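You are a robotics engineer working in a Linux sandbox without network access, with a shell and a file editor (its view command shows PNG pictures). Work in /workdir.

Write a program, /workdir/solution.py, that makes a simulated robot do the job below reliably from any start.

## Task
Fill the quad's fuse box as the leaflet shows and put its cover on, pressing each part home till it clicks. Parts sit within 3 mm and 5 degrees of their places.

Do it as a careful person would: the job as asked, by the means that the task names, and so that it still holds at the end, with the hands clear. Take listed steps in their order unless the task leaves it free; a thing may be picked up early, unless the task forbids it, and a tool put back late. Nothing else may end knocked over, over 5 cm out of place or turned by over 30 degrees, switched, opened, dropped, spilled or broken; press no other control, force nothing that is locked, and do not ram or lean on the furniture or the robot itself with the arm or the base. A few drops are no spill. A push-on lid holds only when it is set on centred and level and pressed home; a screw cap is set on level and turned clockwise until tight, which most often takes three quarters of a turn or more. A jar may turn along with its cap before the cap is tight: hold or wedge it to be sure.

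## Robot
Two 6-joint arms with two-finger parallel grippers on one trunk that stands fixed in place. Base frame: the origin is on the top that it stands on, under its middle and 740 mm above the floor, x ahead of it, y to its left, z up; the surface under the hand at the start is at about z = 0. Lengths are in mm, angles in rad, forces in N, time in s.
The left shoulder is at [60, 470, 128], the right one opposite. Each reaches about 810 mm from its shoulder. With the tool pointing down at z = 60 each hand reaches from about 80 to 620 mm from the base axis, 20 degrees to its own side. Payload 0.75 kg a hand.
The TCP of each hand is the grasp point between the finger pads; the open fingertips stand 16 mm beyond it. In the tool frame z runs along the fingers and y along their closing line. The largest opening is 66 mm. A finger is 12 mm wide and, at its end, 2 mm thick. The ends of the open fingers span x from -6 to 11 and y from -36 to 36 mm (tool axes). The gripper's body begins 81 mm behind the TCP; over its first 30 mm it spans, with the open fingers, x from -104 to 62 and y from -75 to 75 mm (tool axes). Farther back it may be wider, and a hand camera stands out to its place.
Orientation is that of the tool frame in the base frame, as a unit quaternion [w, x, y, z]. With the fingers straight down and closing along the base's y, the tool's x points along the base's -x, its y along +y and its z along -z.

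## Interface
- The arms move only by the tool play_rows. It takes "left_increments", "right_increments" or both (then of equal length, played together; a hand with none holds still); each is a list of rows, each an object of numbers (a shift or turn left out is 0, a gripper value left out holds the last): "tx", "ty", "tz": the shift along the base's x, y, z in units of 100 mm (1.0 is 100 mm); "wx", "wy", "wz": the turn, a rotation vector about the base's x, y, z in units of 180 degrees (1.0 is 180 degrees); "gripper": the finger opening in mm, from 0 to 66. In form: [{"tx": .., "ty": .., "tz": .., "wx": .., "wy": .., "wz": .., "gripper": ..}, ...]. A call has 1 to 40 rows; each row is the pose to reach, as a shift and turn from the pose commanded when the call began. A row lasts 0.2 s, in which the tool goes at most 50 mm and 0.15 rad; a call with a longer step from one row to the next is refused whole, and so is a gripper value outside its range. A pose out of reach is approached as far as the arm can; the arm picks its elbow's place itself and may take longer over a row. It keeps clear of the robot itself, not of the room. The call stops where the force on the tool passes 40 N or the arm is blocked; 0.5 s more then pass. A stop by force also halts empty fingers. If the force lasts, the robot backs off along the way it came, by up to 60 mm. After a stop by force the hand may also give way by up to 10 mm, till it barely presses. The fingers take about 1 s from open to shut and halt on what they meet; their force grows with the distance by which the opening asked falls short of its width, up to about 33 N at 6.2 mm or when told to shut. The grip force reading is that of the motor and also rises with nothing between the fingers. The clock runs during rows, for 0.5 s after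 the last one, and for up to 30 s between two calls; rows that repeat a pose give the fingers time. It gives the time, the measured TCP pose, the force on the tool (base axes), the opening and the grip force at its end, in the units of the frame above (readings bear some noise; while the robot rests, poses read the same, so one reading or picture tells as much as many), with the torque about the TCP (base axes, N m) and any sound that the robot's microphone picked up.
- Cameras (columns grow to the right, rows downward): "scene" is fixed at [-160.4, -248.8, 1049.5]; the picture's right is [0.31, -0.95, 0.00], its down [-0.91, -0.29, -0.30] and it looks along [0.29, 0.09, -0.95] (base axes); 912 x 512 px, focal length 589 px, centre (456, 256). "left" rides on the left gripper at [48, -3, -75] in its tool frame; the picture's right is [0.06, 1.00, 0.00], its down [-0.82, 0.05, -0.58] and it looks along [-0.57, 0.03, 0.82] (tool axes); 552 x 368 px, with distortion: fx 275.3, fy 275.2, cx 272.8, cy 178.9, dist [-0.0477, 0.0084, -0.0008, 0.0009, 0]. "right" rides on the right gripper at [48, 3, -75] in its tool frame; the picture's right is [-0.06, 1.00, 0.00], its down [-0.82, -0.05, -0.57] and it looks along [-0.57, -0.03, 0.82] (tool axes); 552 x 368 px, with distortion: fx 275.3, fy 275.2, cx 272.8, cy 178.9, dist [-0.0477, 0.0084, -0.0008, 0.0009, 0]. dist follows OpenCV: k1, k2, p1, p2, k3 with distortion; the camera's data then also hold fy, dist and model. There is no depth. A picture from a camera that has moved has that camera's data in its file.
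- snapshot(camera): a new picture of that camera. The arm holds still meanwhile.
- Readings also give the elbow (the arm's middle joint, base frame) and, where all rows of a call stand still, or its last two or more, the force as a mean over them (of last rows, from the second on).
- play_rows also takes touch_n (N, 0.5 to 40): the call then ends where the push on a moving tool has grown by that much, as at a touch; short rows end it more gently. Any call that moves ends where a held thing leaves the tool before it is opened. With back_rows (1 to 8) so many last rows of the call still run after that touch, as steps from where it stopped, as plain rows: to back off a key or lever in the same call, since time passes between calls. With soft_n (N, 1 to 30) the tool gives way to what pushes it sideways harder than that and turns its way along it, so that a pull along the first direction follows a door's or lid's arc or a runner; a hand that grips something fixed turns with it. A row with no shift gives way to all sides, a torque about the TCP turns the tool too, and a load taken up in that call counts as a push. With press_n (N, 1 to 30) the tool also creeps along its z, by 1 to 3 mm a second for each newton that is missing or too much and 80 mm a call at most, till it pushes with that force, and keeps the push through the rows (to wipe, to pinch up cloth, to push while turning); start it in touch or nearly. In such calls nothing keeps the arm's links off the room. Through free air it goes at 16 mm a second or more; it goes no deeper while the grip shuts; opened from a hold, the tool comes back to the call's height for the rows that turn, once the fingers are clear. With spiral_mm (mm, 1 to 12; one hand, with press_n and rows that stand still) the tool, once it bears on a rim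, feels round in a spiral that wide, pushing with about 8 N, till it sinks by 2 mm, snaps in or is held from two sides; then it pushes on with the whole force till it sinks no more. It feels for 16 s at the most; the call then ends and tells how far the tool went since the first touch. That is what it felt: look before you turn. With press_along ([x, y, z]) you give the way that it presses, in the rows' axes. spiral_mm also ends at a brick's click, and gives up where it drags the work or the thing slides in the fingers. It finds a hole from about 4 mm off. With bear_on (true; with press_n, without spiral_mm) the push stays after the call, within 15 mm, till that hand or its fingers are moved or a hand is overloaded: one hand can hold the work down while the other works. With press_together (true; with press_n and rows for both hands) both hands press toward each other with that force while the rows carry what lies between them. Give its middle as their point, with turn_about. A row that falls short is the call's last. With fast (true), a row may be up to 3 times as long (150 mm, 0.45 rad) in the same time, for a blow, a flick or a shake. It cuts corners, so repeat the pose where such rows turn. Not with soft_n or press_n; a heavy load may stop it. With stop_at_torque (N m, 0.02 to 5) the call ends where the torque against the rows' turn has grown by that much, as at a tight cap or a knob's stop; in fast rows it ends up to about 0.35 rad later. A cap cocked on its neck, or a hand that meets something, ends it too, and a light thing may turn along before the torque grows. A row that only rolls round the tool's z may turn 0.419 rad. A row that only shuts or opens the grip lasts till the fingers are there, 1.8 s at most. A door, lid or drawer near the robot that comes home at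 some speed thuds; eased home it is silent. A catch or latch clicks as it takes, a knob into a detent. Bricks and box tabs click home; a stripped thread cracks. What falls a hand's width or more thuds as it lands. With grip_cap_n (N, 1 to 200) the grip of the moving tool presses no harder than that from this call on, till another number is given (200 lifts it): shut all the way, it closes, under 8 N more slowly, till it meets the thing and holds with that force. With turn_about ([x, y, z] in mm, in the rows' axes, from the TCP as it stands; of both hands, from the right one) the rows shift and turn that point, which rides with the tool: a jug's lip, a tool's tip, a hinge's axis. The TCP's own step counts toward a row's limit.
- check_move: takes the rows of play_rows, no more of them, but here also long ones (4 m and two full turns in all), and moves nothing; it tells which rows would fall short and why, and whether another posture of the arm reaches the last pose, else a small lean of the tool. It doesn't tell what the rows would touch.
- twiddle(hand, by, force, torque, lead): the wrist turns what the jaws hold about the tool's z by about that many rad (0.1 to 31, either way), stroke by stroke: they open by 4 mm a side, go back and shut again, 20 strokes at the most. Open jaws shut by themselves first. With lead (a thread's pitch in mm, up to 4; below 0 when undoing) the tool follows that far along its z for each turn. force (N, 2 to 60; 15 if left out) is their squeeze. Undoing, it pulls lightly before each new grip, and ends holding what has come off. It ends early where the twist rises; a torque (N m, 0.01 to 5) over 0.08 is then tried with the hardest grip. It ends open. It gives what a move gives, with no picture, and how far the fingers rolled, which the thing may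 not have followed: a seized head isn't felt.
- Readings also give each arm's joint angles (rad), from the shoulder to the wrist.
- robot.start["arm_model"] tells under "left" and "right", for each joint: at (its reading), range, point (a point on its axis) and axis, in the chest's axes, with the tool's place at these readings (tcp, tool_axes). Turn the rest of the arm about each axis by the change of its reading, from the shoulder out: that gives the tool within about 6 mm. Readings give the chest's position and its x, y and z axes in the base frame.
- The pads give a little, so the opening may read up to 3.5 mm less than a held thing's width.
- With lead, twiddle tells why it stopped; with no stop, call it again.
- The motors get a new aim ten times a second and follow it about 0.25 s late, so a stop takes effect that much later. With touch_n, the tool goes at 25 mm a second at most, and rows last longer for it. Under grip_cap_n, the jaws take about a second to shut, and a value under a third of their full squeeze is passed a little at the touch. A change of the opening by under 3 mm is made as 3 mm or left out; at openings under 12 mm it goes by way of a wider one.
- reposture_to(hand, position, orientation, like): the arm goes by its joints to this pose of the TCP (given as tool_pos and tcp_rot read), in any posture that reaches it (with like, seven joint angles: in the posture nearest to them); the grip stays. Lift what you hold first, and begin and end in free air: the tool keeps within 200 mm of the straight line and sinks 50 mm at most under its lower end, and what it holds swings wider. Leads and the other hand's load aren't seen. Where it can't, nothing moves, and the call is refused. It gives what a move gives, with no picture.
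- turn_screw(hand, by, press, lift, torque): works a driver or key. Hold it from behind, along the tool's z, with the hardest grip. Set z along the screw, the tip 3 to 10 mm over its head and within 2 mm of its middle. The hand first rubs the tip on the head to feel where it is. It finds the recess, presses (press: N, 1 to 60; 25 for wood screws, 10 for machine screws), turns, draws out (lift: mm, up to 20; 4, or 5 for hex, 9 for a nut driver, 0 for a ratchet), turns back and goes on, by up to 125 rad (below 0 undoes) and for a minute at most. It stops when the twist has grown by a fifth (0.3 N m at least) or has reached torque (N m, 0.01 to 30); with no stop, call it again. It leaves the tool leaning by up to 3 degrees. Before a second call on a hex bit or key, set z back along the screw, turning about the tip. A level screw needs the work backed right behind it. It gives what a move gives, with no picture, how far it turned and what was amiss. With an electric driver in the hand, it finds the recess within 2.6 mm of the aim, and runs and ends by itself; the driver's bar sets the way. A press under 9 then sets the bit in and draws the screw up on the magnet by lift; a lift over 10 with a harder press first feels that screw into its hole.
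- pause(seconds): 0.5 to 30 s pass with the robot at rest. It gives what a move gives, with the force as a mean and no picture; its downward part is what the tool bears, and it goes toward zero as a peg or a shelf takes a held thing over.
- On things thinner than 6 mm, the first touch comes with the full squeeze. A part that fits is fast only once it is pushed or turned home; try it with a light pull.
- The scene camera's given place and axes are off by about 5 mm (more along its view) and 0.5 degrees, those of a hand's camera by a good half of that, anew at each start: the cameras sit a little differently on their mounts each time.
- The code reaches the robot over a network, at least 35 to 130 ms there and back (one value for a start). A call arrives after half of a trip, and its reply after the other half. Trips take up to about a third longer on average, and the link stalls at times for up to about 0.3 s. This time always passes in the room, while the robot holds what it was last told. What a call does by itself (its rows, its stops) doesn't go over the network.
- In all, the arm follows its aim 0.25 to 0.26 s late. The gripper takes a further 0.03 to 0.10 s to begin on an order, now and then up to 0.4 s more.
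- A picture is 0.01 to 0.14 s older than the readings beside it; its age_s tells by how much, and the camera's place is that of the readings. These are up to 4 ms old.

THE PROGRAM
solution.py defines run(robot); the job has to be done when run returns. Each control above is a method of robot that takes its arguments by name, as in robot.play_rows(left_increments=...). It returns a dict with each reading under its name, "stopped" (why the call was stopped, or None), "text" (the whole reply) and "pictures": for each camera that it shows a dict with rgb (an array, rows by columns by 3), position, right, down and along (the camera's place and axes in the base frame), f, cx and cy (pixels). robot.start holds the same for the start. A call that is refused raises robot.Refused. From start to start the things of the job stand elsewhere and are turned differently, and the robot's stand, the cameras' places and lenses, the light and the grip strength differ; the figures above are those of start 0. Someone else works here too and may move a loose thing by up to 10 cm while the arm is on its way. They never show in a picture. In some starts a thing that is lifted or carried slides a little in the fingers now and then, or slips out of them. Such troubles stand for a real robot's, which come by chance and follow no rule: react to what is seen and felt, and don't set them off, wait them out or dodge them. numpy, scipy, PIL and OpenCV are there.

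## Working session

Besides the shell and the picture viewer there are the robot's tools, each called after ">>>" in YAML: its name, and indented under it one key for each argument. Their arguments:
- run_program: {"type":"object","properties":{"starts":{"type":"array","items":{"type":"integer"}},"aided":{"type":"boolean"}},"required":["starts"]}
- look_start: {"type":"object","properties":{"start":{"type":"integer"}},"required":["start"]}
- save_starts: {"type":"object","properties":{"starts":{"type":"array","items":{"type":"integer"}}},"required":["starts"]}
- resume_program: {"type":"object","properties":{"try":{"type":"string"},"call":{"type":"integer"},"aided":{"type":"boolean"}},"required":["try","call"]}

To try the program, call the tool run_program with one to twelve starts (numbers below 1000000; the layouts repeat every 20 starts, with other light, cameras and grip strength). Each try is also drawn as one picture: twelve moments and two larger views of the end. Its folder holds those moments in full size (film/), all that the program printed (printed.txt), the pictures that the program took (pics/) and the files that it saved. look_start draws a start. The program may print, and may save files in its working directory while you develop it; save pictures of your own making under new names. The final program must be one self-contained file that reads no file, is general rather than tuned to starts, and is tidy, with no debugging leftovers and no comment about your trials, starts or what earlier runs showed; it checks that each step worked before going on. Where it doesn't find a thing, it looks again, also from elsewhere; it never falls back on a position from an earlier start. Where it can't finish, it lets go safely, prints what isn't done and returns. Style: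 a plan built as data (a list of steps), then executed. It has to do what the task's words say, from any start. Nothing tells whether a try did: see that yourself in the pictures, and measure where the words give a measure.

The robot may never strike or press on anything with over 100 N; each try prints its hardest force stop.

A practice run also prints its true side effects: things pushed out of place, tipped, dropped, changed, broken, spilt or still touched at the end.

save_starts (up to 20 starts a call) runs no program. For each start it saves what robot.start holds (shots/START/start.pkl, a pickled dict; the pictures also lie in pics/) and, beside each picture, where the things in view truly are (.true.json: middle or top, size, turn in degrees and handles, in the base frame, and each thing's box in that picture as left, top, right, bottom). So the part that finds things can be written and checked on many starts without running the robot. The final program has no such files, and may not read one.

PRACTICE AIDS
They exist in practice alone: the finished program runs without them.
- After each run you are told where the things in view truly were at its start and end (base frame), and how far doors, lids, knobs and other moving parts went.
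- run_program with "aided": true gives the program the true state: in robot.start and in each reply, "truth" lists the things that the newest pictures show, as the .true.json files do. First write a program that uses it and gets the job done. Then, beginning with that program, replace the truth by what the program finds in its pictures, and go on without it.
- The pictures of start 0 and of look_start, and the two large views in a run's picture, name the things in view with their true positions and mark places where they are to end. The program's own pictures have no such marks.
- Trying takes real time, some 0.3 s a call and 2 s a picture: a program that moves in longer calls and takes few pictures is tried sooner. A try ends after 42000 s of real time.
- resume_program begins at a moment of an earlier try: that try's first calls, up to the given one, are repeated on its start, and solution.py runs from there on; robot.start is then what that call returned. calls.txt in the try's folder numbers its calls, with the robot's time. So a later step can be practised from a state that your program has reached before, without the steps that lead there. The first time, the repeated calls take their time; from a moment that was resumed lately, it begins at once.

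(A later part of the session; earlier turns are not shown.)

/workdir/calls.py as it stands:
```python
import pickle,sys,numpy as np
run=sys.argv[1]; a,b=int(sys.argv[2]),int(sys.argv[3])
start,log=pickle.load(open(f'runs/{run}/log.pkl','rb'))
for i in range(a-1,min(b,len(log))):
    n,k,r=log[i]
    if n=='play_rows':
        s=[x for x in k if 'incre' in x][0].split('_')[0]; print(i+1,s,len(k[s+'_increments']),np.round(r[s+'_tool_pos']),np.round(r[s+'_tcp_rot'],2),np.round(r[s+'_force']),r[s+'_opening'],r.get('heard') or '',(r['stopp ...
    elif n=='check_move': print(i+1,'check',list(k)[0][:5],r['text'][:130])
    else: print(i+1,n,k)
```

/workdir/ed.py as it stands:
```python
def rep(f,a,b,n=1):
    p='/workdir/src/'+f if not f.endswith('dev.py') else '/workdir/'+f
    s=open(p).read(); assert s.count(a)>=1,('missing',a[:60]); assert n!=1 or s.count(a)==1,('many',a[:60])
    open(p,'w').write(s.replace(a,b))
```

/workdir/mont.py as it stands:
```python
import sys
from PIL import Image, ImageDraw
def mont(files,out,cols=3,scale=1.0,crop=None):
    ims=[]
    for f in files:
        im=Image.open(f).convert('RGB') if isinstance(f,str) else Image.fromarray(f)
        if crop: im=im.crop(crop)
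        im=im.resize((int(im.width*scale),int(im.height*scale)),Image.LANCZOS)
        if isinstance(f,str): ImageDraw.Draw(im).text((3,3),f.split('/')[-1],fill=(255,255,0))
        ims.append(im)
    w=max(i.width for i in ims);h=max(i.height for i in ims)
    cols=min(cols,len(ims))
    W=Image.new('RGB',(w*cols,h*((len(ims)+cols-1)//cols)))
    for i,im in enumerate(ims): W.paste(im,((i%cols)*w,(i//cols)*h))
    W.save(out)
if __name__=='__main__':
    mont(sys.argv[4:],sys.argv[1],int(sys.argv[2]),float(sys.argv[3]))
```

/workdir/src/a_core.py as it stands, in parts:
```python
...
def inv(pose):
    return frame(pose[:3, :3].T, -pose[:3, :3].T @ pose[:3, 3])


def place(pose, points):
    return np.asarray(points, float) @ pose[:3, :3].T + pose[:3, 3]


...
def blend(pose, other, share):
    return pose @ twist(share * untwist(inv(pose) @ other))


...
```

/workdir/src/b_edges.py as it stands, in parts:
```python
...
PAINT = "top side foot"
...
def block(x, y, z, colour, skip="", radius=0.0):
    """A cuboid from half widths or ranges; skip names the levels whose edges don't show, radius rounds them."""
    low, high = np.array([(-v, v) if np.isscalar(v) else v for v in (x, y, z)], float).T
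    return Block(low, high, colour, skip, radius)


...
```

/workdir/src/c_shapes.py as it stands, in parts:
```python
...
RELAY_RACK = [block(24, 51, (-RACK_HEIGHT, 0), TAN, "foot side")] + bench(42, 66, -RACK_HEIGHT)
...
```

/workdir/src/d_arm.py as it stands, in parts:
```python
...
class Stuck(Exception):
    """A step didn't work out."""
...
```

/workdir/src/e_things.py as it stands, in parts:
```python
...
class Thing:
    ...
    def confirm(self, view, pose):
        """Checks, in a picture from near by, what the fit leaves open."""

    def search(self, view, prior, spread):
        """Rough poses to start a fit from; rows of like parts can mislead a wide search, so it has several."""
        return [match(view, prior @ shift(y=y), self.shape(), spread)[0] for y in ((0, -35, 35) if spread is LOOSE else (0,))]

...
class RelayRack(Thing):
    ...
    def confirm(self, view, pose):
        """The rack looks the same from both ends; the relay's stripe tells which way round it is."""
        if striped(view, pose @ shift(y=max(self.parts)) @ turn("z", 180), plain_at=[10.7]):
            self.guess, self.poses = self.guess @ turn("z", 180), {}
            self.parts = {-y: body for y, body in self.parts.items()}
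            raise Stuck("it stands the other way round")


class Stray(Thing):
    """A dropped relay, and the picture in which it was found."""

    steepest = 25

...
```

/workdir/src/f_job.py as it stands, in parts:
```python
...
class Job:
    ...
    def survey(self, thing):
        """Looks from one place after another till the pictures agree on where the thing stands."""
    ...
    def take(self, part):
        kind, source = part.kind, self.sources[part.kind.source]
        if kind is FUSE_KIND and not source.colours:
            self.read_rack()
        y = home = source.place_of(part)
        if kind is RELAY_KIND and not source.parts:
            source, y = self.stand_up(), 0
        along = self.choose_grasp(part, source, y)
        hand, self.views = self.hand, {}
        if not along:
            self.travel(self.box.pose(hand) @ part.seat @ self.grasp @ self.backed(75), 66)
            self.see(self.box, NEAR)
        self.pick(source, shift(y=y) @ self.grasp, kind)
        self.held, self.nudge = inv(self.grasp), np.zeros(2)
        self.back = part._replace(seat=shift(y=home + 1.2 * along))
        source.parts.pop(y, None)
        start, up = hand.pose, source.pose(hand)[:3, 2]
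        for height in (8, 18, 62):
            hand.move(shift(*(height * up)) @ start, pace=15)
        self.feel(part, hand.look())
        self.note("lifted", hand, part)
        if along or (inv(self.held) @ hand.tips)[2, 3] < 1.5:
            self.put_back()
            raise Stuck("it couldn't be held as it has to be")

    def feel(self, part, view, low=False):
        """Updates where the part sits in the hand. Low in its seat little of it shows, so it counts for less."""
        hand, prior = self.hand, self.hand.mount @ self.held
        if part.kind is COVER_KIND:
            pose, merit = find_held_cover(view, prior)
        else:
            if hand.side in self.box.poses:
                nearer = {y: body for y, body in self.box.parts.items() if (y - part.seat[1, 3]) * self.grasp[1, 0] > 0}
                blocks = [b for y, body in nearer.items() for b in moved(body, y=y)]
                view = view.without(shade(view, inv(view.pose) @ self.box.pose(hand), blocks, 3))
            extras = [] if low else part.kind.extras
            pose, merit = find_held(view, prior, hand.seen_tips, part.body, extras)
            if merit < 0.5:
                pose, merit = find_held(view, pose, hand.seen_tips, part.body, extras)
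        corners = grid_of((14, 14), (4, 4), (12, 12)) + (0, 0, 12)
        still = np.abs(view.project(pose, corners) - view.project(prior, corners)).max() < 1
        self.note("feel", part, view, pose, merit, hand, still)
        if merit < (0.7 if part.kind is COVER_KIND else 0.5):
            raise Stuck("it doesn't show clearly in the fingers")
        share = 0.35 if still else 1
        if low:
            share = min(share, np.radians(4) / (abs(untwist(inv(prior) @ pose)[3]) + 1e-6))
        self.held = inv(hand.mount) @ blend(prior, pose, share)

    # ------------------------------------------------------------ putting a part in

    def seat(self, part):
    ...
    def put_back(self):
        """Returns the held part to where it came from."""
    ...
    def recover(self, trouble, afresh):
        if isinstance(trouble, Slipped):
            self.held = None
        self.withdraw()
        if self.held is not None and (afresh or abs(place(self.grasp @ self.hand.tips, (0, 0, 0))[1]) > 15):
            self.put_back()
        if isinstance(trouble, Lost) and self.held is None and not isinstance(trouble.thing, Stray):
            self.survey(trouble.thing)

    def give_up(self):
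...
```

View /workdir/v/a.png

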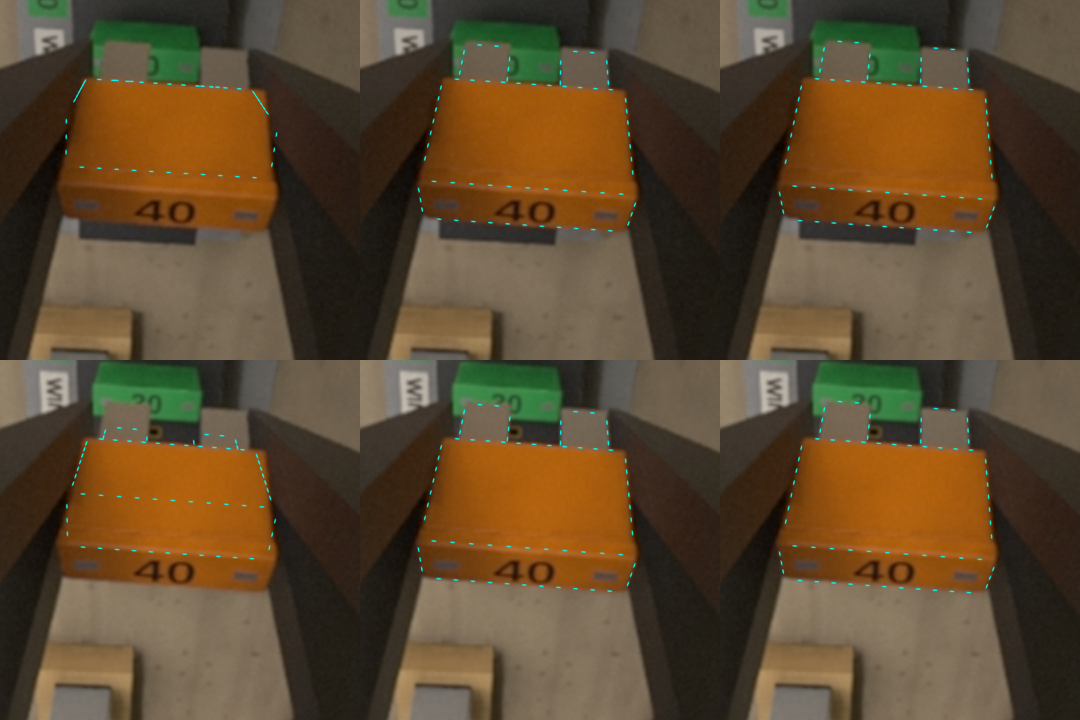

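```bash
cd /workdir && cat > /tmp/e.py <<'EOF'
from ed import rep
rep('f_job.py','''        self.note("lifted", hand, part)
        if along or (inv(self.held) @ hand.tips)[2, 3] < 1.5:
            self.put_back()
            raise Stuck("it couldn't be held as it has to be")
''','''        self.note("lifted", hand, part)

    def awkward(self):
        """Whether the fingertips hold the part too low, or too far from its middle, to press it home."""
        _, along, above = (inv(self.held) @ self.hand.tips)[:3, 3]
        return above < 1.5 or abs(along) > 15
''')
rep('f_job.py','''        self.held = inv(hand.mount) @ blend(prior, pose, share)
''','''        self.held = inv(hand.mount) @ blend(prior, pose, share)
        if self.awkward():
            raise Stuck("it isn't held as it has to be")
''')
rep('f_job.py',"(afresh or abs(place(self.grasp @ self.hand.tips, (0, 0, 0))[1]) > 15)","(afresh or self.awkward())")
rep('f_job.py','''            self.survey(trouble.thing)
''','''            trouble.thing.doubt()
            self.survey(trouble.thing)
''')
rep('e_things.py','''        """Checks, in a picture from near by, what the fit leaves open."""
''','''        """Checks, in a picture from near by, what the fit leaves open."""

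    def doubt(self):
        """Expects less of the thing's looks, after it wasn't recognised."""
''')
rep('e_things.py','''            raise Stuck("it stands the other way round")
''','''            raise Stuck("it stands the other way round")

    def doubt(self):
        """A relay that slips may fall back onto its place, so anything may show there."""
        self.blocks = RELAY_RACK + [block(18, (y - 20, y + 20), (0, 36), None, PAINT)
                                    for y in RELAY_PLACES if y not in self.parts]
''')
EOF
PYTHONPATH=. python /tmp/e.py; for s in 1005 1012; do echo == $s; cat runs/031_start$s/printed.txt | cut -c1-200 | head -14; grep -n -A60 "strays" runs/031_start$s/notes.txt | grep -v "sink\|feel\|hover\|down" | cut -c1-230 | head -48; done
```

```text
== 1005
314 HEARD pop
315 FAULT it sat crooked
drop 7 [([228.0, -129.0, 41.0], 0, -90.0), ([213.0, -227.0, 20.0], 173, 64.0)]
461 FAULT the dropped relay isn't where it was seen
517 FAULT the hand doesn't get there
533 FAULT the hand doesn't get there
549 FAULT the hand doesn't get there
565 FAULT the hand doesn't get there
581 FAULT the hand doesn't get there
597 FAULT the hand doesn't get there
650 FAULT the hand doesn't get there
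Stopped: the hand doesn't get there. Not done: fit the lamps relay, find the cover, fit the cover
MB 230 cpu 336
294:448 strays [ 183. -335. 287.] [('H', 220, -249, 0, 64, 5), ('S', 262, -70, -7, 132, 11)] [([228.0, -129.0, 41.0], 0, -90.0), ([213.0, -227.0, 20.0], 173, 64.0)]
295:452 strays [ 179. -296. 189.] [] [([228.0, -129.0, 41.0], 0, -90.0), ([213.0, -227.0, 20.0], 173, 64.0)]
296:456 strays [ 232. -123. 190.] [('S', 265, -38, -4, 92, 4)] [([228.0, -129.0, 41.0], 0, -90.0), ([213.0, -227.0, 20.0], 173, 64.0)]
297-456 colours options [ 3.9 3.8 4.4 3.9 4.2 4.2 5.4 4.5 6.3 7.9 5.7 9.1 8.4 9.9 7.9 11.3]
298-461 see dropped relay m -0.65 w 4 sl 0/0 [ 0.1 5.1 0.1 -0.4 -0. -0.4]
299-461 see dropped relay m -0.89 w 18 sl 0/0 [-25.1 8.3 -5.8 2. 1.2 1.3]
300-461 fault the dropped relay isn't where it was seen
301-464 colours spot -38 [ 352. -154.] 162 0.085 667
302-465 colours spot 52 [330. 11.] 176 0.062 837
303:469 strays [234. -95. 190.] [('S', 205, -32, -10, -92, 6)] [([228.0, -129.0, 41.0], 0, -90.0), ([213.0, -227.0, 20.0], 173, 64.0)]
304:473 strays [ 185. -333. 289.] [('H', 221, -247, -9, -27, 4), ('S', 269, -58, -23, 100, 14)] [([228.0, -129.0, 41.0], 0, -90.0), ([213.0, -227.0, 20.0], 173, 64.0)]
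305:477 strays [ 180. -295. 190.] [('H', 221, -244, 2, 64, 4)] [([228.0, -129.0, 41.0], 0, -90.0), ([213.0, -227.0, 20.0], 173, 64.0)]
306-477 colours options [ 4.7 4. 4.4 5. 3.1 3.2 5. 3.8 5.9 6.8 5.1 8.2 11.6 12.9 10.4 14.2]
307-482 see dropped relay m 0.50 w 4 sl 0/0 [ 2.8 -0.2 0.5 0.3 -0.3 -0.1]
308-485 see dropped relay m 0.43 w 4 sl 0/0 [ 2. 2.1 0.3 -0.2 0. -0.1]
309-487 see dropped relay m 0.27 w 4 sl 0/0 [ 1.5 0.9 0.9 0.6 -1.2 0.6]
318:509 strays [ 303. -197. 190.] [('H', 350, -163, 0, 56, 4), ('P', 268, -136, 37, -177, 10)] [([228.0, -129.0, 41.0], 0, -90.0), ([346.0, -144.0, 18.0], 180, 147.0)]
319-510 SHORT an: row 11 (row 11: joint 5 at its end (1 is at the shoulder); short by 5.0 mm and 0.052 rad)
320-511 SHORT an: row 1 (row 1: joint 5 at its end (1 is at the shoulder); short by 7.0 mm and 0.035 rad)
321-512 see dropped relay m 0.86 w 4 sl 0/0 [ 9.7 0.6 14. -0.4 0.8 0.1]
322-513 SHORT an: row 1 (row 1: joint 5 at its end (1 is at the shoulder); short by 6.0 mm and 0.035 rad)
323-514 SHORT an: row 1 (row 1: joint 5 at its end (1 is at the shoulder); short by 6.0 mm and 0.017 rad)
324-515 SHORT an: row 1 (row 1: joint 5 at its end (1 is at the shoulder); short by 4.0 mm and 0.017 rad)
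325-516 SHORT an: row 1 (row 1: joint 5 at its end (1 is at the shoulder); short by 3.0 mm and 0.017 rad)
326-517 SHORT an: row 2 (row 2: joint 5 at its end (1 is at the shoulder); short by 9.0 mm and 0.017 rad)
327-517 fault the hand doesn't get there
328-518 SHORT an: row 3 (row 3: joint 5 at its end (1 is at the shoulder); short by 5.0 mm and 0.0 rad)
329-519 SHORT an: row 2 (row 2: joint 5 at its end (1 is at the shoulder); short by 9.0 mm and 0.0 rad)
330-520 colours spot -38 [ 352. -154.] 162 0.085 667
331-521 colours spot 52 [330. 11.] 176 0.059 837
332:525 strays [ 303. -206. 189.] [('H', 350, -163, -2, 147, 6)] [([228.0, -129.0, 41.0], 0, -90.0), ([346.0, -144.0, 18.0], 180, 147.0)]
333-526 SHORT an: row 11 (row 11: joint 5 at its end (1 is at the shoulder); short by 6.0 mm and 0.07 rad)
334-527 SHORT an: row 1 (row 1: joint 5 at its end (1 is at the shoulder); short by 7.0 mm and 0.017 rad)
335-528 see dropped relay m 0.86 w 4 sl 0/0 [ 0.2 -8.2 14.2 0.7 0.1 0.2]
336-529 SHORT an: row 1 (row 1: joint 5 at its end (1 is at the shoulder); short by 8.0 mm and 0.035 rad)
337-530 SHORT an: row 1 (row 1: joint 5 at its end (1 is at the shoulder); short by 7.0 mm and 0.035 rad)
338-531 SHORT an: row 1 (row 1: joint 5 at its end (1 is at the shoulder); short by 7.0 mm and 0.035 rad)
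339-532 SHORT an: row 1 (row 1: joint 5 at its end (1 is at the shoulder); short by 4.0 mm and 0.017 rad)
340-533 SHORT an: row 1 (row 1: joint 5 at its end (1 is at the shoulder); short by 5.0 mm and 0.017 rad)
341-533 fault the hand doesn't get there
342-534 SHORT an: row 3 (row 3: joint 5 at its end (1 is at the shoulder); short by 5.0 mm and 0.0 rad)
343-535 SHORT an: row 2 (row 2: joint 5 at its end (1 is at the shoulder); short by 10.0 mm and 0.0 rad)
344-536 colours spot -38 [ 352. -154.] 162 0.085 667
345-537 colours spot 52 [330. 11.] 176 0.057 837
346:541 strays [ 302. -206. 190.] [('H', 349, -162, -1, 147, 6)] [([228.0, -129.0, 41.0], 0, -90.0), ([346.0, -144.0, 18.0], 180, 147.0)]
347-542 SHORT an: row 10 (row 10: joint 5 at its end (1 is at the shoulder); short by 3.0 mm and 0.035 rad)
348-543 SHORT an: row 1 (row 1: joint 5 at its end (1 is at the shoulder); short by 7.0 mm and 0.035 rad)
349-544 see dropped relay m 0.94 w 4 sl 0/0 [-0.4 -8.4 13.6 0.7 1.7 -0.2]
== 1012
drop 4 [([105.0, -297.0, 14.0], 90, 171.0), ([253.0, -389.0, 26.0], 0, -90.0)]
437 FAULT a relay was dropped and is nowhere to be seen
463 FAULT a relay was dropped and is nowhere to be seen
489 FAULT a relay was dropped and is nowhere to be seen
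511 FAULT a relay was dropped and is nowhere to be seen
533 FAULT a relay was dropped and is nowhere to be seen
559 FAULT a relay was dropped and is nowhere to be seen
581 FAULT a relay was dropped and is nowhere to be seen
607 FAULT a relay was dropped and is nowhere to be seen
Stopped: a relay was dropped and is nowhere to be seen. Not done: fit the lamps relay, find the cover, fit the cover
MB 230 cpu 572
269:425 strays [ 233. -360. 296.] [] [([105.0, -297.0, 14.0], 90, 171.0), ([278.0, -179.0, 40.0], 1, -90.0)]
270:429 strays [ 265. -221. 295.] [('S', 298, -53, 6, 90, 4), ('S', 275, -81, -24, -180, 8)] [([105.0, -297.0, 14.0], 90, 171.0), ([278.0, -179.0, 40.0], 1, -90.0)]
271:433 strays [ 252. -373. 296.] [('S', 295, -60, 2, 128, 12)] [([105.0, -297.0, 14.0], 90, 171.0), ([278.0, -179.0, 40.0], 1, -90.0)]
272:437 strays [ 236. -337. 297.] [] [([105.0, -297.0, 14.0], 90, 171.0), ([278.0, -179.0, 40.0], 1, -90.0)]
273-437 fault a relay was dropped and is nowhere to be seen
274-438 colours spot -38 [ 352. -154.] 162 0.088 659
275-439 colours spot 52 [352. 0.] 123 0.07 824
276:443 strays [ 234. -359. 296.] [] [([105.0, -297.0, 14.0], 90, 171.0), ([278.0, -179.0, 40.0], 1, -90.0)]
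277:447 strays [ 264. -221. 294.] [('S', 300, -51, 3, 90, 7)] [([105.0, -297.0, 14.0], 90, 171.0), ([278.0, -179.0, 40.0], 1, -90.0)]
278:451 strays [ 263. -105. 197.] [] [([105.0, -297.0, 14.0], 90, 171.0), ([278.0, -179.0, 40.0], 1, -90.0)]
279:455 strays [ 253. -372. 296.] [('P', 244, -236, 12, -63, 10), ('S', 297, -56, -4, 115, 11)] [([105.0, -297.0, 14.0], 90, 171.0), ([278.0, -179.0, 40.0], 1, -90.0)]
280:459 strays [ 201. -283. 197.] [] [([105.0, -297.0, 14.0], 90, 171.0), ([278.0, -179.0, 40.0], 1, -90.0)]
281:463 strays [ 238. -338. 297.] [] [([105.0, -297.0, 14.0], 90, 171.0), ([278.0, -179.0, 40.0], 1, -90.0)]
282-463 fault a relay was dropped and is nowhere to be seen
283-464 colours spot -38 [ 352. -154.] 162 0.088 659
284-465 colours spot 52 [352. 0.] 123 0.07 824
285:469 strays [ 234. -360. 294.] [] [([105.0, -297.0, 14.0], 90, 171.0), ([278.0, -179.0, 40.0], 1, -90.0)]
286:473 strays [ 264. -221. 295.] [('S', 301, -50, 2, 90, 8)] [([105.0, -297.0, 14.0], 90, 171.0), ([278.0, -179.0, 40.0], 1, -90.0)]
287:477 strays [ 266. -103. 197.] [] [([105.0, -297.0, 14.0], 90, 171.0), ([278.0, -179.0, 40.0], 1, -90.0)]
288:481 strays [ 254. -373. 296.] [('S', 299, -54, -5, 117, 15), ('P', 240, -235, 10, -66, 16)] [([105.0, -297.0, 14.0], 90, 171.0), ([278.0, -179.0, 40.0], 1, -90.0)]
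289:485 strays [ 198. -284. 196.] [] [([105.0, -297.0, 14.0], 90, 171.0), ([278.0, -179.0, 40.0], 1, -90.0)]
290:489 strays [ 236. -338. 298.] [] [([105.0, -297.0, 14.0], 90, 171.0), ([278.0, -179.0, 40.0], 1, -90.0)]
291-489 fault a relay was dropped and is nowhere to be seen
292-490 colours spot -38 [ 352. -154.] 162 0.088 659
293-491 colours spot 52 [352. 0.] 123 0.07 824
294:495 strays [ 234. -359. 295.] [] [([105.0, -297.0, 14.0], 90, 171.0), ([278.0, -179.0, 40.0], 1, -90.0)]
295:499 strays [ 263. -221. 294.] [('S', 299, -51, 3, 89, 6)] [([105.0, -297.0, 14.0], 90, 171.0), ([278.0, -179.0, 40.0], 1, -90.0)]
296:503 strays [ 265. -104. 197.] [] [([105.0, -297.0, 14.0], 90, 171.0), ([278.0, -179.0, 40.0], 1, -90.0)]
297:507 strays [ 253. -374. 295.] [('S', 298, -53, -6, 117, 13)] [([105.0, -297.0, 14.0], 90, 171.0), ([278.0, -179.0, 40.0], 1, -90.0)]
298:511 strays [ 237. -337. 296.] [] [([105.0, -297.0, 14.0], 90, 171.0), ([278.0, -179.0, 40.0], 1, -90.0)]
299-511 fault a relay was dropped and is nowhere to be seen
300-512 colours spot -38 [ 352. -154.] 162 0.088 659
301-513 colours spot 52 [352. 0.] 123 0.072 825
302:517 strays [ 234. -360. 295.] [] [([105.0, -297.0, 14.0], 90, 171.0), ([278.0, -179.0, 40.0], 1, -90.0)]
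303:521 strays [ 264. -220. 295.] [('S', 300, -51, 4, 90, 7), ('S', 275, -86, -16, -180, 8)] [([105.0, -297.0, 14.0], 90, 171.0), ([278.0, -179.0, 40.0], 1, -90.0)]
304:525 strays [ 265. -106. 197.] [] [([105.0, -297.0, 14.0], 90, 171.0), ([278.0, -179.0, 40.0], 1, -90.0)]
305:529 strays [ 253. -372. 296.] [('S', 297, -61, 0, 114, 11)] [([105.0, -297.0, 14.0], 90, 171.0), ([278.0, -179.0, 40.0], 1, -90.0)]
306:533 strays [ 238. -338. 297.] [] [([105.0, -297.0, 14.0], 90, 171.0), ([278.0, -179.0, 40.0], 1, -90.0)]
307-533 fault a relay was dropped and is nowhere to be seen
308-534 colours spot -38 [ 352. -154.] 162 0.088 659
309-535 colours spot 52 [352. 0.] 123 0.072 825
310:539 strays [ 234. -360. 296.] [] [([105.0, -297.0, 14.0], 90, 171.0), ([278.0, -179.0, 40.0], 1, -90.0)]
311:543 strays [ 264. -221. 295.] [('S', 300, -52, 4, 89, 7)] [([105.0, -297.0, 14.0], 90, 171.0), ([278.0, -179.0, 40.0], 1, -90.0)]
312:547 strays [ 265. -106. 197.] [] [([105.0, -297.0, 14.0], 90, 171.0), ([278.0, -179.0, 40.0], 1, -90.0)]
313:551 strays [ 254. -374. 296.] [('S', 300, -53, -5, 116, 18)] [([105.0, -297.0, 14.0], 90, 171.0), ([278.0, -179.0, 40.0], 1, -90.0)]
314:555 strays [ 264. -108. 198.] [] [([105.0, -297.0, 14.0], 90, 171.0), ([278.0, -179.0, 40.0], 1, -90.0)]
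315:559 strays [ 238. -338. 298.] [] [([105.0, -297.0, 14.0], 90, 171.0), ([278.0, -179.0, 40.0], 1, -90.0)]
316-559 fault a relay was dropped and is nowhere to be seen
```

```bash
cd /workdir && for s in 1000 1007 1003 1017; do echo == $s; cat runs/031_start$s/printed.txt | cut -c1-200 | head -14; grep -A90 "strays" runs/031_start$s/notes.txt | grep -v "sink\|feel\|hover\|down\|spot\|see fuse box" | sed 's/\[(\[[0-9. ,-]*\], 0, -90.0), //' | cut -c1-190 | head -32; done
```

```text
== 1000
drop 2 [([150.0, -281.0, 14.0], 90, -61.0), ([103.0, -339.0, 26.0], 0, -90.0)]
413 FAULT stopped in row 4 (right hand): the force on the tool passed its limit at 60 N (the readings are from
604 FAULT it moved in the fingers
The fuse box is filled and covered.
MB 250 cpu 276
400 strays [ 104. -330. 292.] [('S', 153, -267, -23, -153, 7), ('H', 153, -261, -43, 119, 7), ('S', 161, -37, -3, 115, 14)] [([150.0, -281.0, 14.0], 90, -61.0), ([128.0, -129.0, 41.0], 1, -9
404 strays [ 127. -329. 192.] [('S', 147, -267, -12, -154, 2)] [([150.0, -281.0, 14.0], 90, -61.0), ([128.0, -129.0, 41.0], 1, -90.0)]
404 colours options [4. 4.3 4.5 4.4 5.8 6.6 5.7 7.5 6.2 6.9 6.7 7.8 3.7 4.7 4.1 6. ]
409 see dropped relay m 0.19 w 4 sl 0/0 [-3.9 6.4 4.9 1.5 -0.5 0.7]
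412 see dropped relay m 0.27 w 4 sl 0/0 [ 0.4 -1. 1.2 -0.9 1.5 0.2]
413 fault stopped in row 4 (right hand): the force on the tool passed its limit at 60 N (the readings are from after the stop); the commanded pose is now the measured one
421 strays [ 122. -329. 193.] [('S', 144, -273, 1, -153, 0)] [([150.0, -281.0, 14.0], 90, -61.0), ([128.0, -129.0, 41.0], 1, -90.0)]
421 colours options [5.2 4.6 5. 5.1 6.1 7.1 6.4 8.1 7. 7.5 7.2 8.7 4.3 5. 4.5 6.4]
426 see dropped relay m 0.56 w 4 sl 0/0 [-3.6 0.8 0.2 1.7 1.1 -0.5]
429 see dropped relay m 0.55 w 4 sl 0/0 [0. 0.1 0.5 0.3 0.6 0.2]
432 see dropped relay m 0.45 w 4 sl 0/0 [-0.1 0. 0.1 0. 0.2 -0.1]
458 strays [ 208. -171. 194.] [('S', 236, -96, -1, 152, 2), ('S', 241, -96, -6, 148, 6)] [([236.0, -106.0, 14.0], 90, -117.0), ([128.0, -129.0, 41.0], 1, -90.0)]
461 see dropped relay m 0.78 w 4 sl 0/0 [ 1.1 -0.1 -0.4 0.6 -1.1 -1.7]
464 see dropped relay m 0.59 w 4 sl 0/0 [-0. 0.1 -0.5 0.1 0.6 0.7]
466 see dropped relay m 0.63 w 4 sl 0/0 [-1.1 -0.1 -0.4 -0.9 2.3 0.6]
488 strays [208. -0. 195.] [('P', 223, 72, 11, -173, 2)] [([225.0, 68.0, 18.0], 0, 99.0), ([128.0, -129.0, 41.0], 1, -90.0)]
488 colours options [2. 2.4 2.7 2.8 2.9 2.9 2.7 4. 5.7 5.6 5.5 6. 1.6 2.5 1.8 3.3]
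493 see dropped relay m 1.10 w 4 sl 0/0 [-4.5 -0.4 0.9 0.3 0. 0.6]
497 see dropped relay m 1.07 w 4 sl 0/0 [ 0.3 0.1 0.3 0.6 -0.5 -0.2]
499 see dropped relay m 0.92 w 4 sl 0/0 [-0.3 -0.5 -0.7 -0.4 -0.4 0.2]
525 strays [204. 6. 193.] [('P', 219, 75, 11, -8, 2)] [([221.0, 71.0, 18.0], 0, -95.0), ([128.0, -129.0, 41.0], 1, -90.0)]
532 see dropped relay m 0.73 w 4 sl 0/0 [-1.9 -1.9 1. -0.3 1.6 0.6]
535 see dropped relay m 0.81 w 4 sl 0/0 [ 0. -0.1 0.4 -0.5 0.5 0.2]
537 see dropped relay m 0.90 w 4 sl 0/0 [ 0.2 -0.1 0.1 -0.1 -0.3 0.1]
543 lifted [ 86. 241.2] h 43.2 [-0.4 -0.4 -5. ] [ 1. -1. -3.] ([222.0, 74.0, 82.0], 0, -95.0)
572 relaxed [-0. 0.4] h 0.5 [-0. -0. -0.1] [ 0. -0. 3.] ([128.0, -163.0, 41.0], 0, -90.0)
573 clicked [-0. 0.4] h 0.6 [-0.1 -0. -0. ] [ 0. -0. 3.] ([128.0, -163.0, 41.0], 0, -90.0)
578 survey cover None None [(np.float64(0.85), 219, -312), (np.float64(0.85), 219, -312)]
585 see cover m 0.85 w 18 sl 0/0 [-12.2 -2.2 -1. 0.3 0.1 -2.7]
588 see cover m 0.96 w 4 sl 0/0 [-0.1 0.5 0.9 -0.4 -0.3 0.1]
590 see cover m 0.97 w 4 sl 0/0 [-0.3 1. 0.2 -0.1 0. -0.1]
596 lifted [ 89.5 -209.4] h 44.8 [ 0.4 -0.1 -17.1] [ 1. 1. -4.] ([211.0, -315.0, 86.0], 0, -107.0)
== 1007
drop 5 [([128.0, -129.0, 40.0], 0, -90.0), ([114.0, -217.0, 16.0], 95, -90.0)]
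423 FAULT stopped in row 2 (right hand): the force on the tool passed its limit at 47 N (the readings are from
443 FAULT stopped in row 2 (right hand): the force on the tool passed its limit at 52 N (the readings are from
498 FAULT it slipped out of the fingers
The fuse box is filled and covered.
MB 234 cpu 350
400 strays [ 90. -328. 293.] [('S', 159, -42, -13, 115, 12), ('H', 103, -216, -23, 138, 1)] ([114.0, -217.0, 16.0], 95, -90.0)]
404 strays [ 139. -103. 194.] [('S', 154, -35, 17, 85, 7)] ([114.0, -217.0, 16.0], 95, -90.0)]
408 strays [ 87. -281. 194.] [('S', 103, -227, 0, -41, 2), ('H', 105, -225, -5, -42, 6)] ([114.0, -217.0, 16.0], 95, -90.0)]
408 colours options [7.8 8.1 8.3 8.3 5.9 6.5 6.4 6.9 5.9 6.1 6.5 7. 5.1 5.6 5.1 6.4]
413 see dropped relay m 0.69 w 4 sl 0/0 [-2.6 3.5 3.5 2.4 4.6 0.4]
416 see dropped relay m 0.60 w 4 sl 0/0 [ 1.5 1.2 1.6 -0.6 2.2 0. ]
418 see dropped relay m 0.59 w 4 sl 0/0 [ 0.7 2.2 -0.5 1.3 0. -0.5]
423 fault stopped in row 2 (right hand): the force on the tool passed its limit at 47 N (the readings are from after the stop); the commanded pose is now the measured one
431 strays [ 88. -290. 196.] [('S', 103, -226, -1, -41, 3)] ([114.0, -217.0, 16.0], 95, -90.0)]
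431 colours options [8.9 8.3 8.4 8.8 5.7 6.3 6.4 7. 6.4 6.3 6.7 7.6 5.5 5.5 5.3 6.6]
436 see dropped relay m 0.46 w 4 sl 0/0 [-5.5 8.2 5.8 -0.4 -1.1 -0.2]
439 see dropped relay m 0.47 w 4 sl 0/0 [ 1.8 -1.1 -0.7 2.1 -2.1 0.3]
441 see dropped relay m 0.21 w 4 sl 0/0 [ 1.8 0.7 -1.3 2.4 1.4 -0.4]
443 fault stopped in row 2 (right hand): the force on the tool passed its limit at 52 N (the readings are from after the stop); the commanded pose is now the measured one
451 strays [ 87. -289. 197.] [('S', 103, -226, 0, -41, 4)] ([114.0, -217.0, 16.0], 95, -90.0)]
451 colours options [8.4 8.7 8.9 9.1 7.6 6.6 7. 7.6 7. 6.6 6.8 7.5 5.2 6.1 5.5 7.2]
456 see dropped relay m 0.71 w 4 sl 0/0 [-1.9 4. 4.9 2.7 4.3 0.2]
459 see dropped relay m 0.68 w 4 sl 0/0 [ 1.3 1.8 0.7 0.6 1.4 -0.5]
461 see dropped relay m 0.54 w 4 sl 0/0 [ 1.2 1. -1. -0.2 -0.1 -0.6]
485 strays [ 210. -164. 193.] [('S', 239, -94, -4, 153, 5)] ([238.0, -98.0, 14.0], 90, 70.0)]
488 see dropped relay m 0.56 w 4 sl 0/0 [-1.4 4.4 3.5 1. -2. 2.8]
491 see dropped relay m 0.84 w 4 sl 0/0 [ 0.9 -1.3 3.2 1.6 -3.4 -0.7]
493 see dropped relay m 0.77 w 4 sl 0/0 [-0.7 -0.3 -0.1 0. 0.4 -0.1]
498 fault it slipped out of the fingers
506 strays [218. -11. 198.] [] ([249.0, -45.0, 18.0], 180, 129.0)]
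510 strays [ 89. -329. 293.] [('S', 159, -41, -13, 123, 13), ('H', 229, -96, 32, -31, 7)] ([249.0, -45.0, 18.0], 180, 129.0)]
514 strays [ 140. -104. 195.] [('S', 154, -33, 16, 85, 6)] ([249.0, -45.0, 18.0], 180, 129.0)]
518 strays [ 198. -154. 195.] [('H', 248, -50, -2, 34, 4), ('S', 100, -33, -16, 178, 7)] ([249.0, -45.0, 18.0], 180, 129.0)]
518 colours options [4.8 3.7 6. 3.5 2.7 3.2 3.5 4.4 3.1 3.5 4.7 4.2 4.9 6.6 5.6 6.6]
523 see dropped relay m 0.63 w 4 sl 0/0 [-1.5 0.9 2.6 -0.4 -1.7 -0.5]
526 see dropped relay m 0.52 w 4 sl 0/0 [ 0.2 -0.6 0.7 2. 0.3 -0.3]
528 see dropped relay m 0.48 w 4 sl 0/0 [ 1.9 -0.4 0.9 -0.1 -0.2 0. ]
== 1003
drop 7 [([128.0, -129.0, 41.0], 1, -90.0), ([159.0, -252.0, 18.0], 180, -117.0)]
424 FAULT the dropped relay isn't where it was seen
671 FAULT the cover isn't where it was seen
682 FAULT the cover isn't where it was seen
693 FAULT the cover isn't where it was seen
704 FAULT the cover isn't where it was seen
718 FAULT the cover has been moved
763 FAULT it moved in the fingers
The fuse box is filled and covered.
MB 246 cpu 358
415 strays [ 81. -320. 289.] [('H', 165, -259, 0, -30, 6), ('S', 167, -35, -10, 133, 16), ('S', 145, -268, -1, 106, 2)] [([128.0, -129.0, 41.0], 1, -90.0), ([159.0, -252.0, 18.0], 180, -117.
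419 strays [ 133. -313. 191.] [('H', 161, -255, 3, -120, 1)] [([128.0, -129.0, 41.0], 1, -90.0), ([159.0, -252.0, 18.0], 180, -117.0)]
419 colours options [ 4.4 4.7 4.8 4.7 12.8 13.3 13.4 13.8 5.5 6.2 6.1 6.6 5.6 5.9 5.6 6.6]
424 see dropped relay m -0.61 w 4 sl 0/0 [-3.4 -2.5 -0.1 -0.4 0.1 0.3]
424 see dropped relay m -0.64 w 18 sl 0/0 [-1.4 -8.8 2.3 -6.2 -4.2 1.1]
424 fault the dropped relay isn't where it was seen
432 strays [ 129. -310. 189.] [('H', 161, -255, 4, -120, 1)] [([128.0, -129.0, 41.0], 1, -90.0), ([159.0, -252.0, 18.0], 180, -117.0)]
432 colours options [ 5.3 4.6 4.8 5.3 12.9 13.7 13.9 14.3 6. 6.2 6.3 7.4 6.2 6.3 5.8 7.2]
437 see dropped relay m 0.61 w 4 sl 0/0 [-2.4 -1.2 0.6 -0.6 0.4 -0.1]
440 see dropped relay m 0.47 w 4 sl 0/0 [-0.3 -0. -0.1 -0.4 0.2 -0.1]
442 see dropped relay m 0.36 w 4 sl 0/0 [-0.1 0.3 -0.1 -0.3 -0.8 0.1]
467 strays [ 229. -159. 191.] [('H', 264, -111, 2, -30, 3)] []
470 see dropped relay m 0.79 w 4 sl 0/0 [ 0.8 3.5 3.6 1.2 -1.2 1.3]
474 see dropped relay m 0.80 w 4 sl 0/0 [-0.5 0.6 -0.2 0.8 0.2 -0.1]
476 see dropped relay m 0.79 w 4 sl 0/0 [-0.4 0.3 0.7 -0.1 1.4 -0.3]
503 strays [332. -58. 190.] [('S', 388, 5, 1, 121, 2), ('S', 390, 9, -1, 121, 8), ('S', 388, 7, 1, 123, 7)] [([128.0, -129.0, 41.0], 1, -90.0), ([379.0, 5.0, 14.0], 90, 123.0)]
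503 colours options [1.8 2. 2.5 2.2 3.1 2.9 3.6 3.6 7.4 7.6 7.1 8.4 3.5 4.7 3. 6.2]
508 see dropped relay m 0.77 w 4 sl 0/0 [ 0.4 1.1 1. 0.9 -1.1 0.2]
511 see dropped relay m 0.64 w 4 sl 0/0 [-0. 0.2 0.9 0.9 0.4 -0.4]
513 see dropped relay m 0.65 w 4 sl 0/0 [-0.3 -0.6 0.5 2. 0.4 -0.2]
517 SHORT an: row 8 (row 8: the arm is stretched; short by 10.0 mm and 0.0 rad)
538 strays [ 226. -164. 192.] [('S', 263, -109, 0, 151, 4)] [([128.0, -129.0, 41.0], 1, -90.0), ([258.0, -113.0, 14.0], 90, 153.0)]
541 see dropped relay m 0.86 w 4 sl 0/0 [-0.5 -1. 5.9 2.9 1. 0.3]
544 see dropped relay m 0.77 w 4 sl 0/0 [-1.1 -0.2 -0.3 -0.2 2.3 0.7]
546 see dropped relay m 0.55 w 4 sl 0/0 [ 0.4 -0.3 -1.3 -1.1 -0.8 -0.3]
569 strays [331. -58. 189.] [('P', 371, -5, 10, -147, 3), ('S', 367, -12, 31, -148, 15), ('S', 369, -6, 8, -57, 3), ('R', 371, -5, 10, -147, 3)] [([128.0, -129.0, 41.0], 1, -90.0), ([368.0, 
569 colours options [2.4 2.5 3.1 2.7 5.3 5.6 5.6 6.3 2.1 2.6 2.8 3.4 1.5 2. 2. 2.2]
574 see dropped relay m 1.12 w 4 sl 0/0 [ 4.2 1.1 6.5 1.3 -2.1 -0.1]
577 see dropped relay m 1.11 w 4 sl 0/0 [-0.7 0.1 -0.2 0.4 0.1 -0.3]
580 see dropped relay m 1.03 w 4 sl 0/0 [-0.4 0.1 0. 0.3 -0.9 0. ]
604 strays [330. -61. 190.] [('P', 375, -15, 14, -24, 1), ('S', 373, -17, 23, -112, 11), ('S', 377, -12, 10, -25, 2), ('R', 375, -15, 14, -24, 2)] [([128.0, -129.0, 41.0], 1, -90.0), ([374.0
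611 see dropped relay m 0.94 w 4 sl 0/0 [ 0.9 -0.2 1.1 0.1 -0.6 -0.6]
== 1017
384 FAULT the hand doesn't get there
drop 4 [([128.0, -129.0, 41.0], 1, -90.0), ([195.0, -156.0, 14.0], 90, -173.0)]
The fuse box is filled and covered.
MB 231 cpu 282
444 strays [ 106. -319. 301.] [('S', 215, -152, -6, 93, 6)] [([128.0, -129.0, 41.0], 1, -90.0), ([195.0, -156.0, 14.0], 90, -173.0)]
448 strays [ 181. -210. 202.] [('S', 207, -149, -7, 97, 3), ('S', 207, -149, -7, 97, 4)] [([128.0, -129.0, 41.0], 1, -90.0), ([195.0, -156.0, 14.0], 90, -173.0)]
448 colours options [2.1 1.9 3. 2.1 3.8 4.4 4.3 5. 4.4 5. 3.9 5.8 6.9 7.6 6.9 9. ]
453 see dropped relay m 0.92 w 4 sl 0/0 [-5.1 3.1 -1.6 0.1 -0.1 -0.4]
456 see dropped relay m 0.87 w 4 sl 0/0 [-0.5 1.1 0.4 0.2 1.5 -0.3]
458 see dropped relay m 0.72 w 4 sl 0/0 [ 0.3 -0. -3.8 1.3 -1.2 -0.9]
490 strays [ 225. -169. 204.] [('S', 268, -107, -12, 152, 3), ('S', 272, -109, -14, 149, 8)] [([128.0, -129.0, 41.0], 1, -90.0), ([259.0, -121.0, 14.0], 90, -118.0)]
493 see dropped relay m 0.65 w 4 sl 0/0 [ 2.7 10.5 -1.9 -0.3 2.5 -2.1]
496 see dropped relay m 0.72 w 4 sl 0/0 [-0.7 -1.6 3.9 -1. 0. 0.1]
498 see dropped relay m 0.66 w 4 sl 0/0 [-0.4 0.3 -0.3 -0.2 1.9 0.4]
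529 strays [302. -60. 197.] [('P', 359, -4, 3, 121, 2), ('S', 356, -6, 10, -58, 6), ('S', 358, -6, 7, -59, 6), ('R', 359, -5, 5, 120, 2)] [([128.0, -129.0, 41.0], 1, -90.0), ([353.0, -10.0, 
529 colours options [1.7 2.1 2. 2.8 1.1 1.4 1.5 1.7 4.6 4.9 4.9 5.2 2.1 2.8 2.3 3.7]
534 see dropped relay m 1.07 w 4 sl 0/0 [ 4.3 3. -0.8 -1.2 2.4 -0.7]
537 see dropped relay m 0.93 w 4 sl 0/0 [ 0.4 0.4 0.5 -0. -0.2 0.5]
539 see dropped relay m 0.97 w 4 sl 0/0 [-0.3 0.7 0.9 -0.5 0.7 0.1]
572 strays [313. -55. 197.] [('P', 356, 6, 2, 0, 2), ('S', 353, 5, 8, -88, 10), ('S', 355, 2, 12, 0, 7), ('S', 354, 3, 9, 0, 7)] [([128.0, -129.0, 41.0], 1, -90.0), ([349.0, 0.0, 18.0], 0, -
579 see dropped relay m 0.95 w 4 sl 0/0 [-3.4 3. 2.4 -0.7 -0.2 0.2]
582 see dropped relay m 1.03 w 4 sl 0/0 [-1.1 -0.1 0.8 0.6 0.3 0.2]
586 see dropped relay m 0.82 w 4 sl 0/0 [-1.2 -0.1 0. -0. 0.1 0.1]
593 lifted [215.3 167.8] h 33.3 [-1.2 -0.5 1.7] [-0. -1. -3.] ([348.0, 1.0, 79.0], 1, -88.0)
625 relaxed [-0.4 0.5] h -1.0 [ 0.1 0. -0.3] [-2. -0. 2.] ([128.0, -163.0, 40.0], 0, -90.0)
626 clicked [-0.4 0.5] h -0.9 [ 0.2 0. -0.2] [-2. -0. 2.] ([128.0, -163.0, 40.0], 0, -90.0)
631 survey cover None None [(np.float64(0.87), 214, -317), (np.float64(0.87), 214, -317)]
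638 see cover m 1.00 w 18 sl 0/0 [ 3.8 0.6 -9.2 0. -1.6 -1.3]
641 see cover m 0.97 w 4 sl 0/0 [-2.5 1. 0.7 0.6 0.1 0.4]
643 see cover m 0.98 w 4 sl 0/0 [-0.7 0.7 0.1 0.1 0. 0.1]
650 lifted [ 89.1 -221.3] h 45.4 [ -0.3 -1.3 -10.1] [ 1. 0. -4.] ([210.0, -321.0, 84.0], 0, -100.0)
656 shifted s 0.95 [-0. 0.3 -0. ] [ 0.1 0. -0. ]
658 shifted s 0.97 [0. 0. 0.1] [ 0.2 0. -0. ]
660 shifted s 0.95 [ 0. -0. 0.1] [ 0.2 0. -0. ]
672 shifted s 0.95 [-0. 0.2 0. ] [ 0.6 0. -0. ]
682 relaxed [-1.2 1.4] h -0.4 [-0.1 0.1 -0.1] [ 0. 4. -2.] ([128.0, -100.0, 40.0], 0, -90.0)
```

```bash
cd /workdir && python calls.py 031_start1000 409 414 | cut -c1-200; python calls.py 031_start1007 418 424 | cut -c1-200;python calls.py 031_start1007 493 498 | cut -c1-200; grep "^6[6-9][0-9] \|^7[01][0-9] " runs/031_start1003/notes.txt | cut -c1-170; grep -B8 -A3 "^384 fault" runs/031_start1017/notes.txt | cut -c1-170; python mont.py v/a.png 3 0.42 runs/031_start1000/d412_see.jpg runs/031_start1007/d418_see.jpg runs/031_start1007/d493_see.jpg runs/031_start1003/d671_see.jpg runs/031_start1003/d693_see.jpg runs/031_start1003/d718_see.jpg
```

```text
409 snapshot {'camera': 'right'}
410 right 2 [ 145. -284.   72.] [ 0.01 -0.23  0.97 -0.02] [-1. -3. -1.] 49.9  
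411 right 4 [ 150. -282.   50.] [ 0.01 -0.24  0.97 -0.01] [-0.  1.  2.] 49.9  
412 snapshot {'camera': 'right'}
413 right 4 [ 151. -280.   43.] [ 0.02 -0.22  0.98 -0.  ] [-1. -1.  0.] 49.8  stopped in row 4 (right hand): the force on the tool passed its limit at 60 N (the readings are from after the stop); the 
414 right 4 [ 151. -281.   53.] [ 0.02 -0.22  0.98 -0.  ] [ 1.  0. -4.] 49.9  
418 snapshot {'camera': 'right'}
419 right 3 [ 112. -219.   31.] [-0.06  0.93 -0.35 -0.06] [-0. -7. 16.] 49.0  
420 right 2 [ 112. -219.   31.] [-0.06  0.93 -0.36 -0.06] [  3. -12.  20.] 49.0  
421 right 2 [ 112. -219.   31.] [-0.06  0.93 -0.35 -0.06] [  4. -18.  21.] 48.8  
422 right 2 [ 112. -219.   31.] [-0.06  0.93 -0.35 -0.06] [  6. -17.  24.] 49.0  
423 right 2 [ 112. -219.   31.] [-0.06  0.93 -0.35 -0.06] [-2. -4.  6.] 49.2  stopped in row 2 (right hand): the force on the tool passed its limit at 47 N (the readings are from after the stop); the 
424 right 4 [ 112. -220.   41.] [-0.06  0.93 -0.35 -0.06] [-0. -0. -4.] 49.8  
493 snapshot {'camera': 'right'}
494 right 3 [241. -89.  22.] [-0.28 -0.51  0.79 -0.17] [0. 2. 2.] 41.5  
495 right 1 [242. -90.  22.] [-0.28 -0.51  0.8  -0.17] [2. 6. 8.] 27.0  
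496 right 10 [244. -86. 108.] [-0.28 -0.51  0.79 -0.17] [-1. -1. -3.] 27.0  
497 right 11 [240. -17. 139.] [ 0.   -0.56  0.83 -0.  ] [2. 7. 1.] 27.0  
498 right 15 [242.  46. 114.] [-0.29  0.66 -0.62 -0.32] [0. 1. 1.] 0.0  stopped in row 14 (right hand): the held thing left the tool; the commanded pose is now the measured one
664 survey cover None None [(np.float64(0.73), 181, -301), (np.float64(0.82), 209, -326), (np.float64(0.73), 178, -298)]
668 see fuse box m 2.13 w 4 sl 0/0 [-2.6 0.6 0.9 -0. 0. 0.3]
671 see cover m -1.00 w 18 sl 0/0 [-0.2 0.2 2.4 -1.9 -0.1 -0.2]
671 fault the cover isn't where it was seen
675 survey cover None None [(np.float64(0.72), 178, -298), (np.float64(0.8), 208, -325)]
679 see fuse box m 2.19 w 4 sl 0/0 [ 0.2 -0.1 0. -0. 0.2 -0.1]
682 see cover m -1.00 w 18 sl 0/0 [-1.3 8.6 -2.8 -3.7 0.5 0.4]
682 fault the cover isn't where it was seen
686 survey cover None None [(np.float64(0.73), 176, -297), (np.float64(0.81), 208, -325), (np.float64(0.73), 177, -297)]
690 see fuse box m 2.15 w 4 sl 0/0 [-0.1 0. 0. -0.1 0.1 0. ]
693 see cover m -1.00 w 18 sl 0/0 [ 0.6 1. -0.6 1.1 -1.2 -1.2]
693 fault the cover isn't where it was seen
697 survey cover None None [(np.float64(0.72), 178, -299), (np.float64(0.8), 207, -324)]
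701 see fuse box m 2.14 w 4 sl 0/0 [ 0. 0.4 -0.3 0.1 -0.2 0.1]
704 see cover m -1.00 w 18 sl 0/0 [-1.5 3.5 2. -0.3 1.7 0.9]
704 fault the cover isn't where it was seen
708 survey cover None None [(np.float64(0.72), 179, -299), (np.float64(0.8), 206, -323), (np.float64(0.71), 174, -296)]
712 see fuse box m 2.17 w 4 sl 0/0 [-0.2 -0.4 -0. 0. -0.3 -0.1]
715 see cover m 0.73 w 18 sl 0/0 [-10.1 -16.3 31.9 0.5 -0.5 -3. ]
718 see cover m -1.00 w 4 sl 0/0 [ 2.1 -3.5 0.4 -0.7 -2.5 0.3]
718 see cover m 0.93 w 18 sl 0/0 [ 4.2 25.6 -31.6 -0.7 1.8 -0.2]
718 fault the cover has been moved
373 see relay rack m 1.49 w 4 sl 0/0 [ 3.6 -2.7 -0.7 1.5 -3.5 -0.3]
376 see relay rack m 1.52 w 4 sl 0/0 [-0.8 1.1 0.4 -0.1 0.1 0.2]
379 see relay rack m 1.52 w 4 sl 0/0 [-1.4 -0.4 -0.2 -0.1 0.1 0.2]
380 SHORT an: row 2 (row 2: the arm would meet the robot's body; short by 6.0 mm and 0.0 rad)
381 SHORT an: row 1 (row 1: the arm would meet the robot's body; short by 7.0 mm and 0.017 rad)
382 SHORT an: row 1 (row 1: the arm would meet the robot's body; short by 7.0 mm and 0.017 rad)
383 SHORT an: row 1 (row 1: the arm would meet the robot's body; short by 7.0 mm and 0.017 rad)
384 SHORT an: row 1 (row 1: the arm would meet the robot's body; short by 7.0 mm and 0.017 rad)
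384 fault the hand doesn't get there
406 see fuse box m 2.50 w 4 sl 4/4 [ 0.2 -0.4 -0.7 -0. -0.2 -0.2]
409 see relay rack m 1.54 w 4 sl 0/0 [ 2.2 0.4 -0.1 1. -0. -0.1]
412 see relay rack m 1.57 w 4 sl 0/0 [-1.1 0.7 -0.3 -1.4 -0.1 0.1]
```

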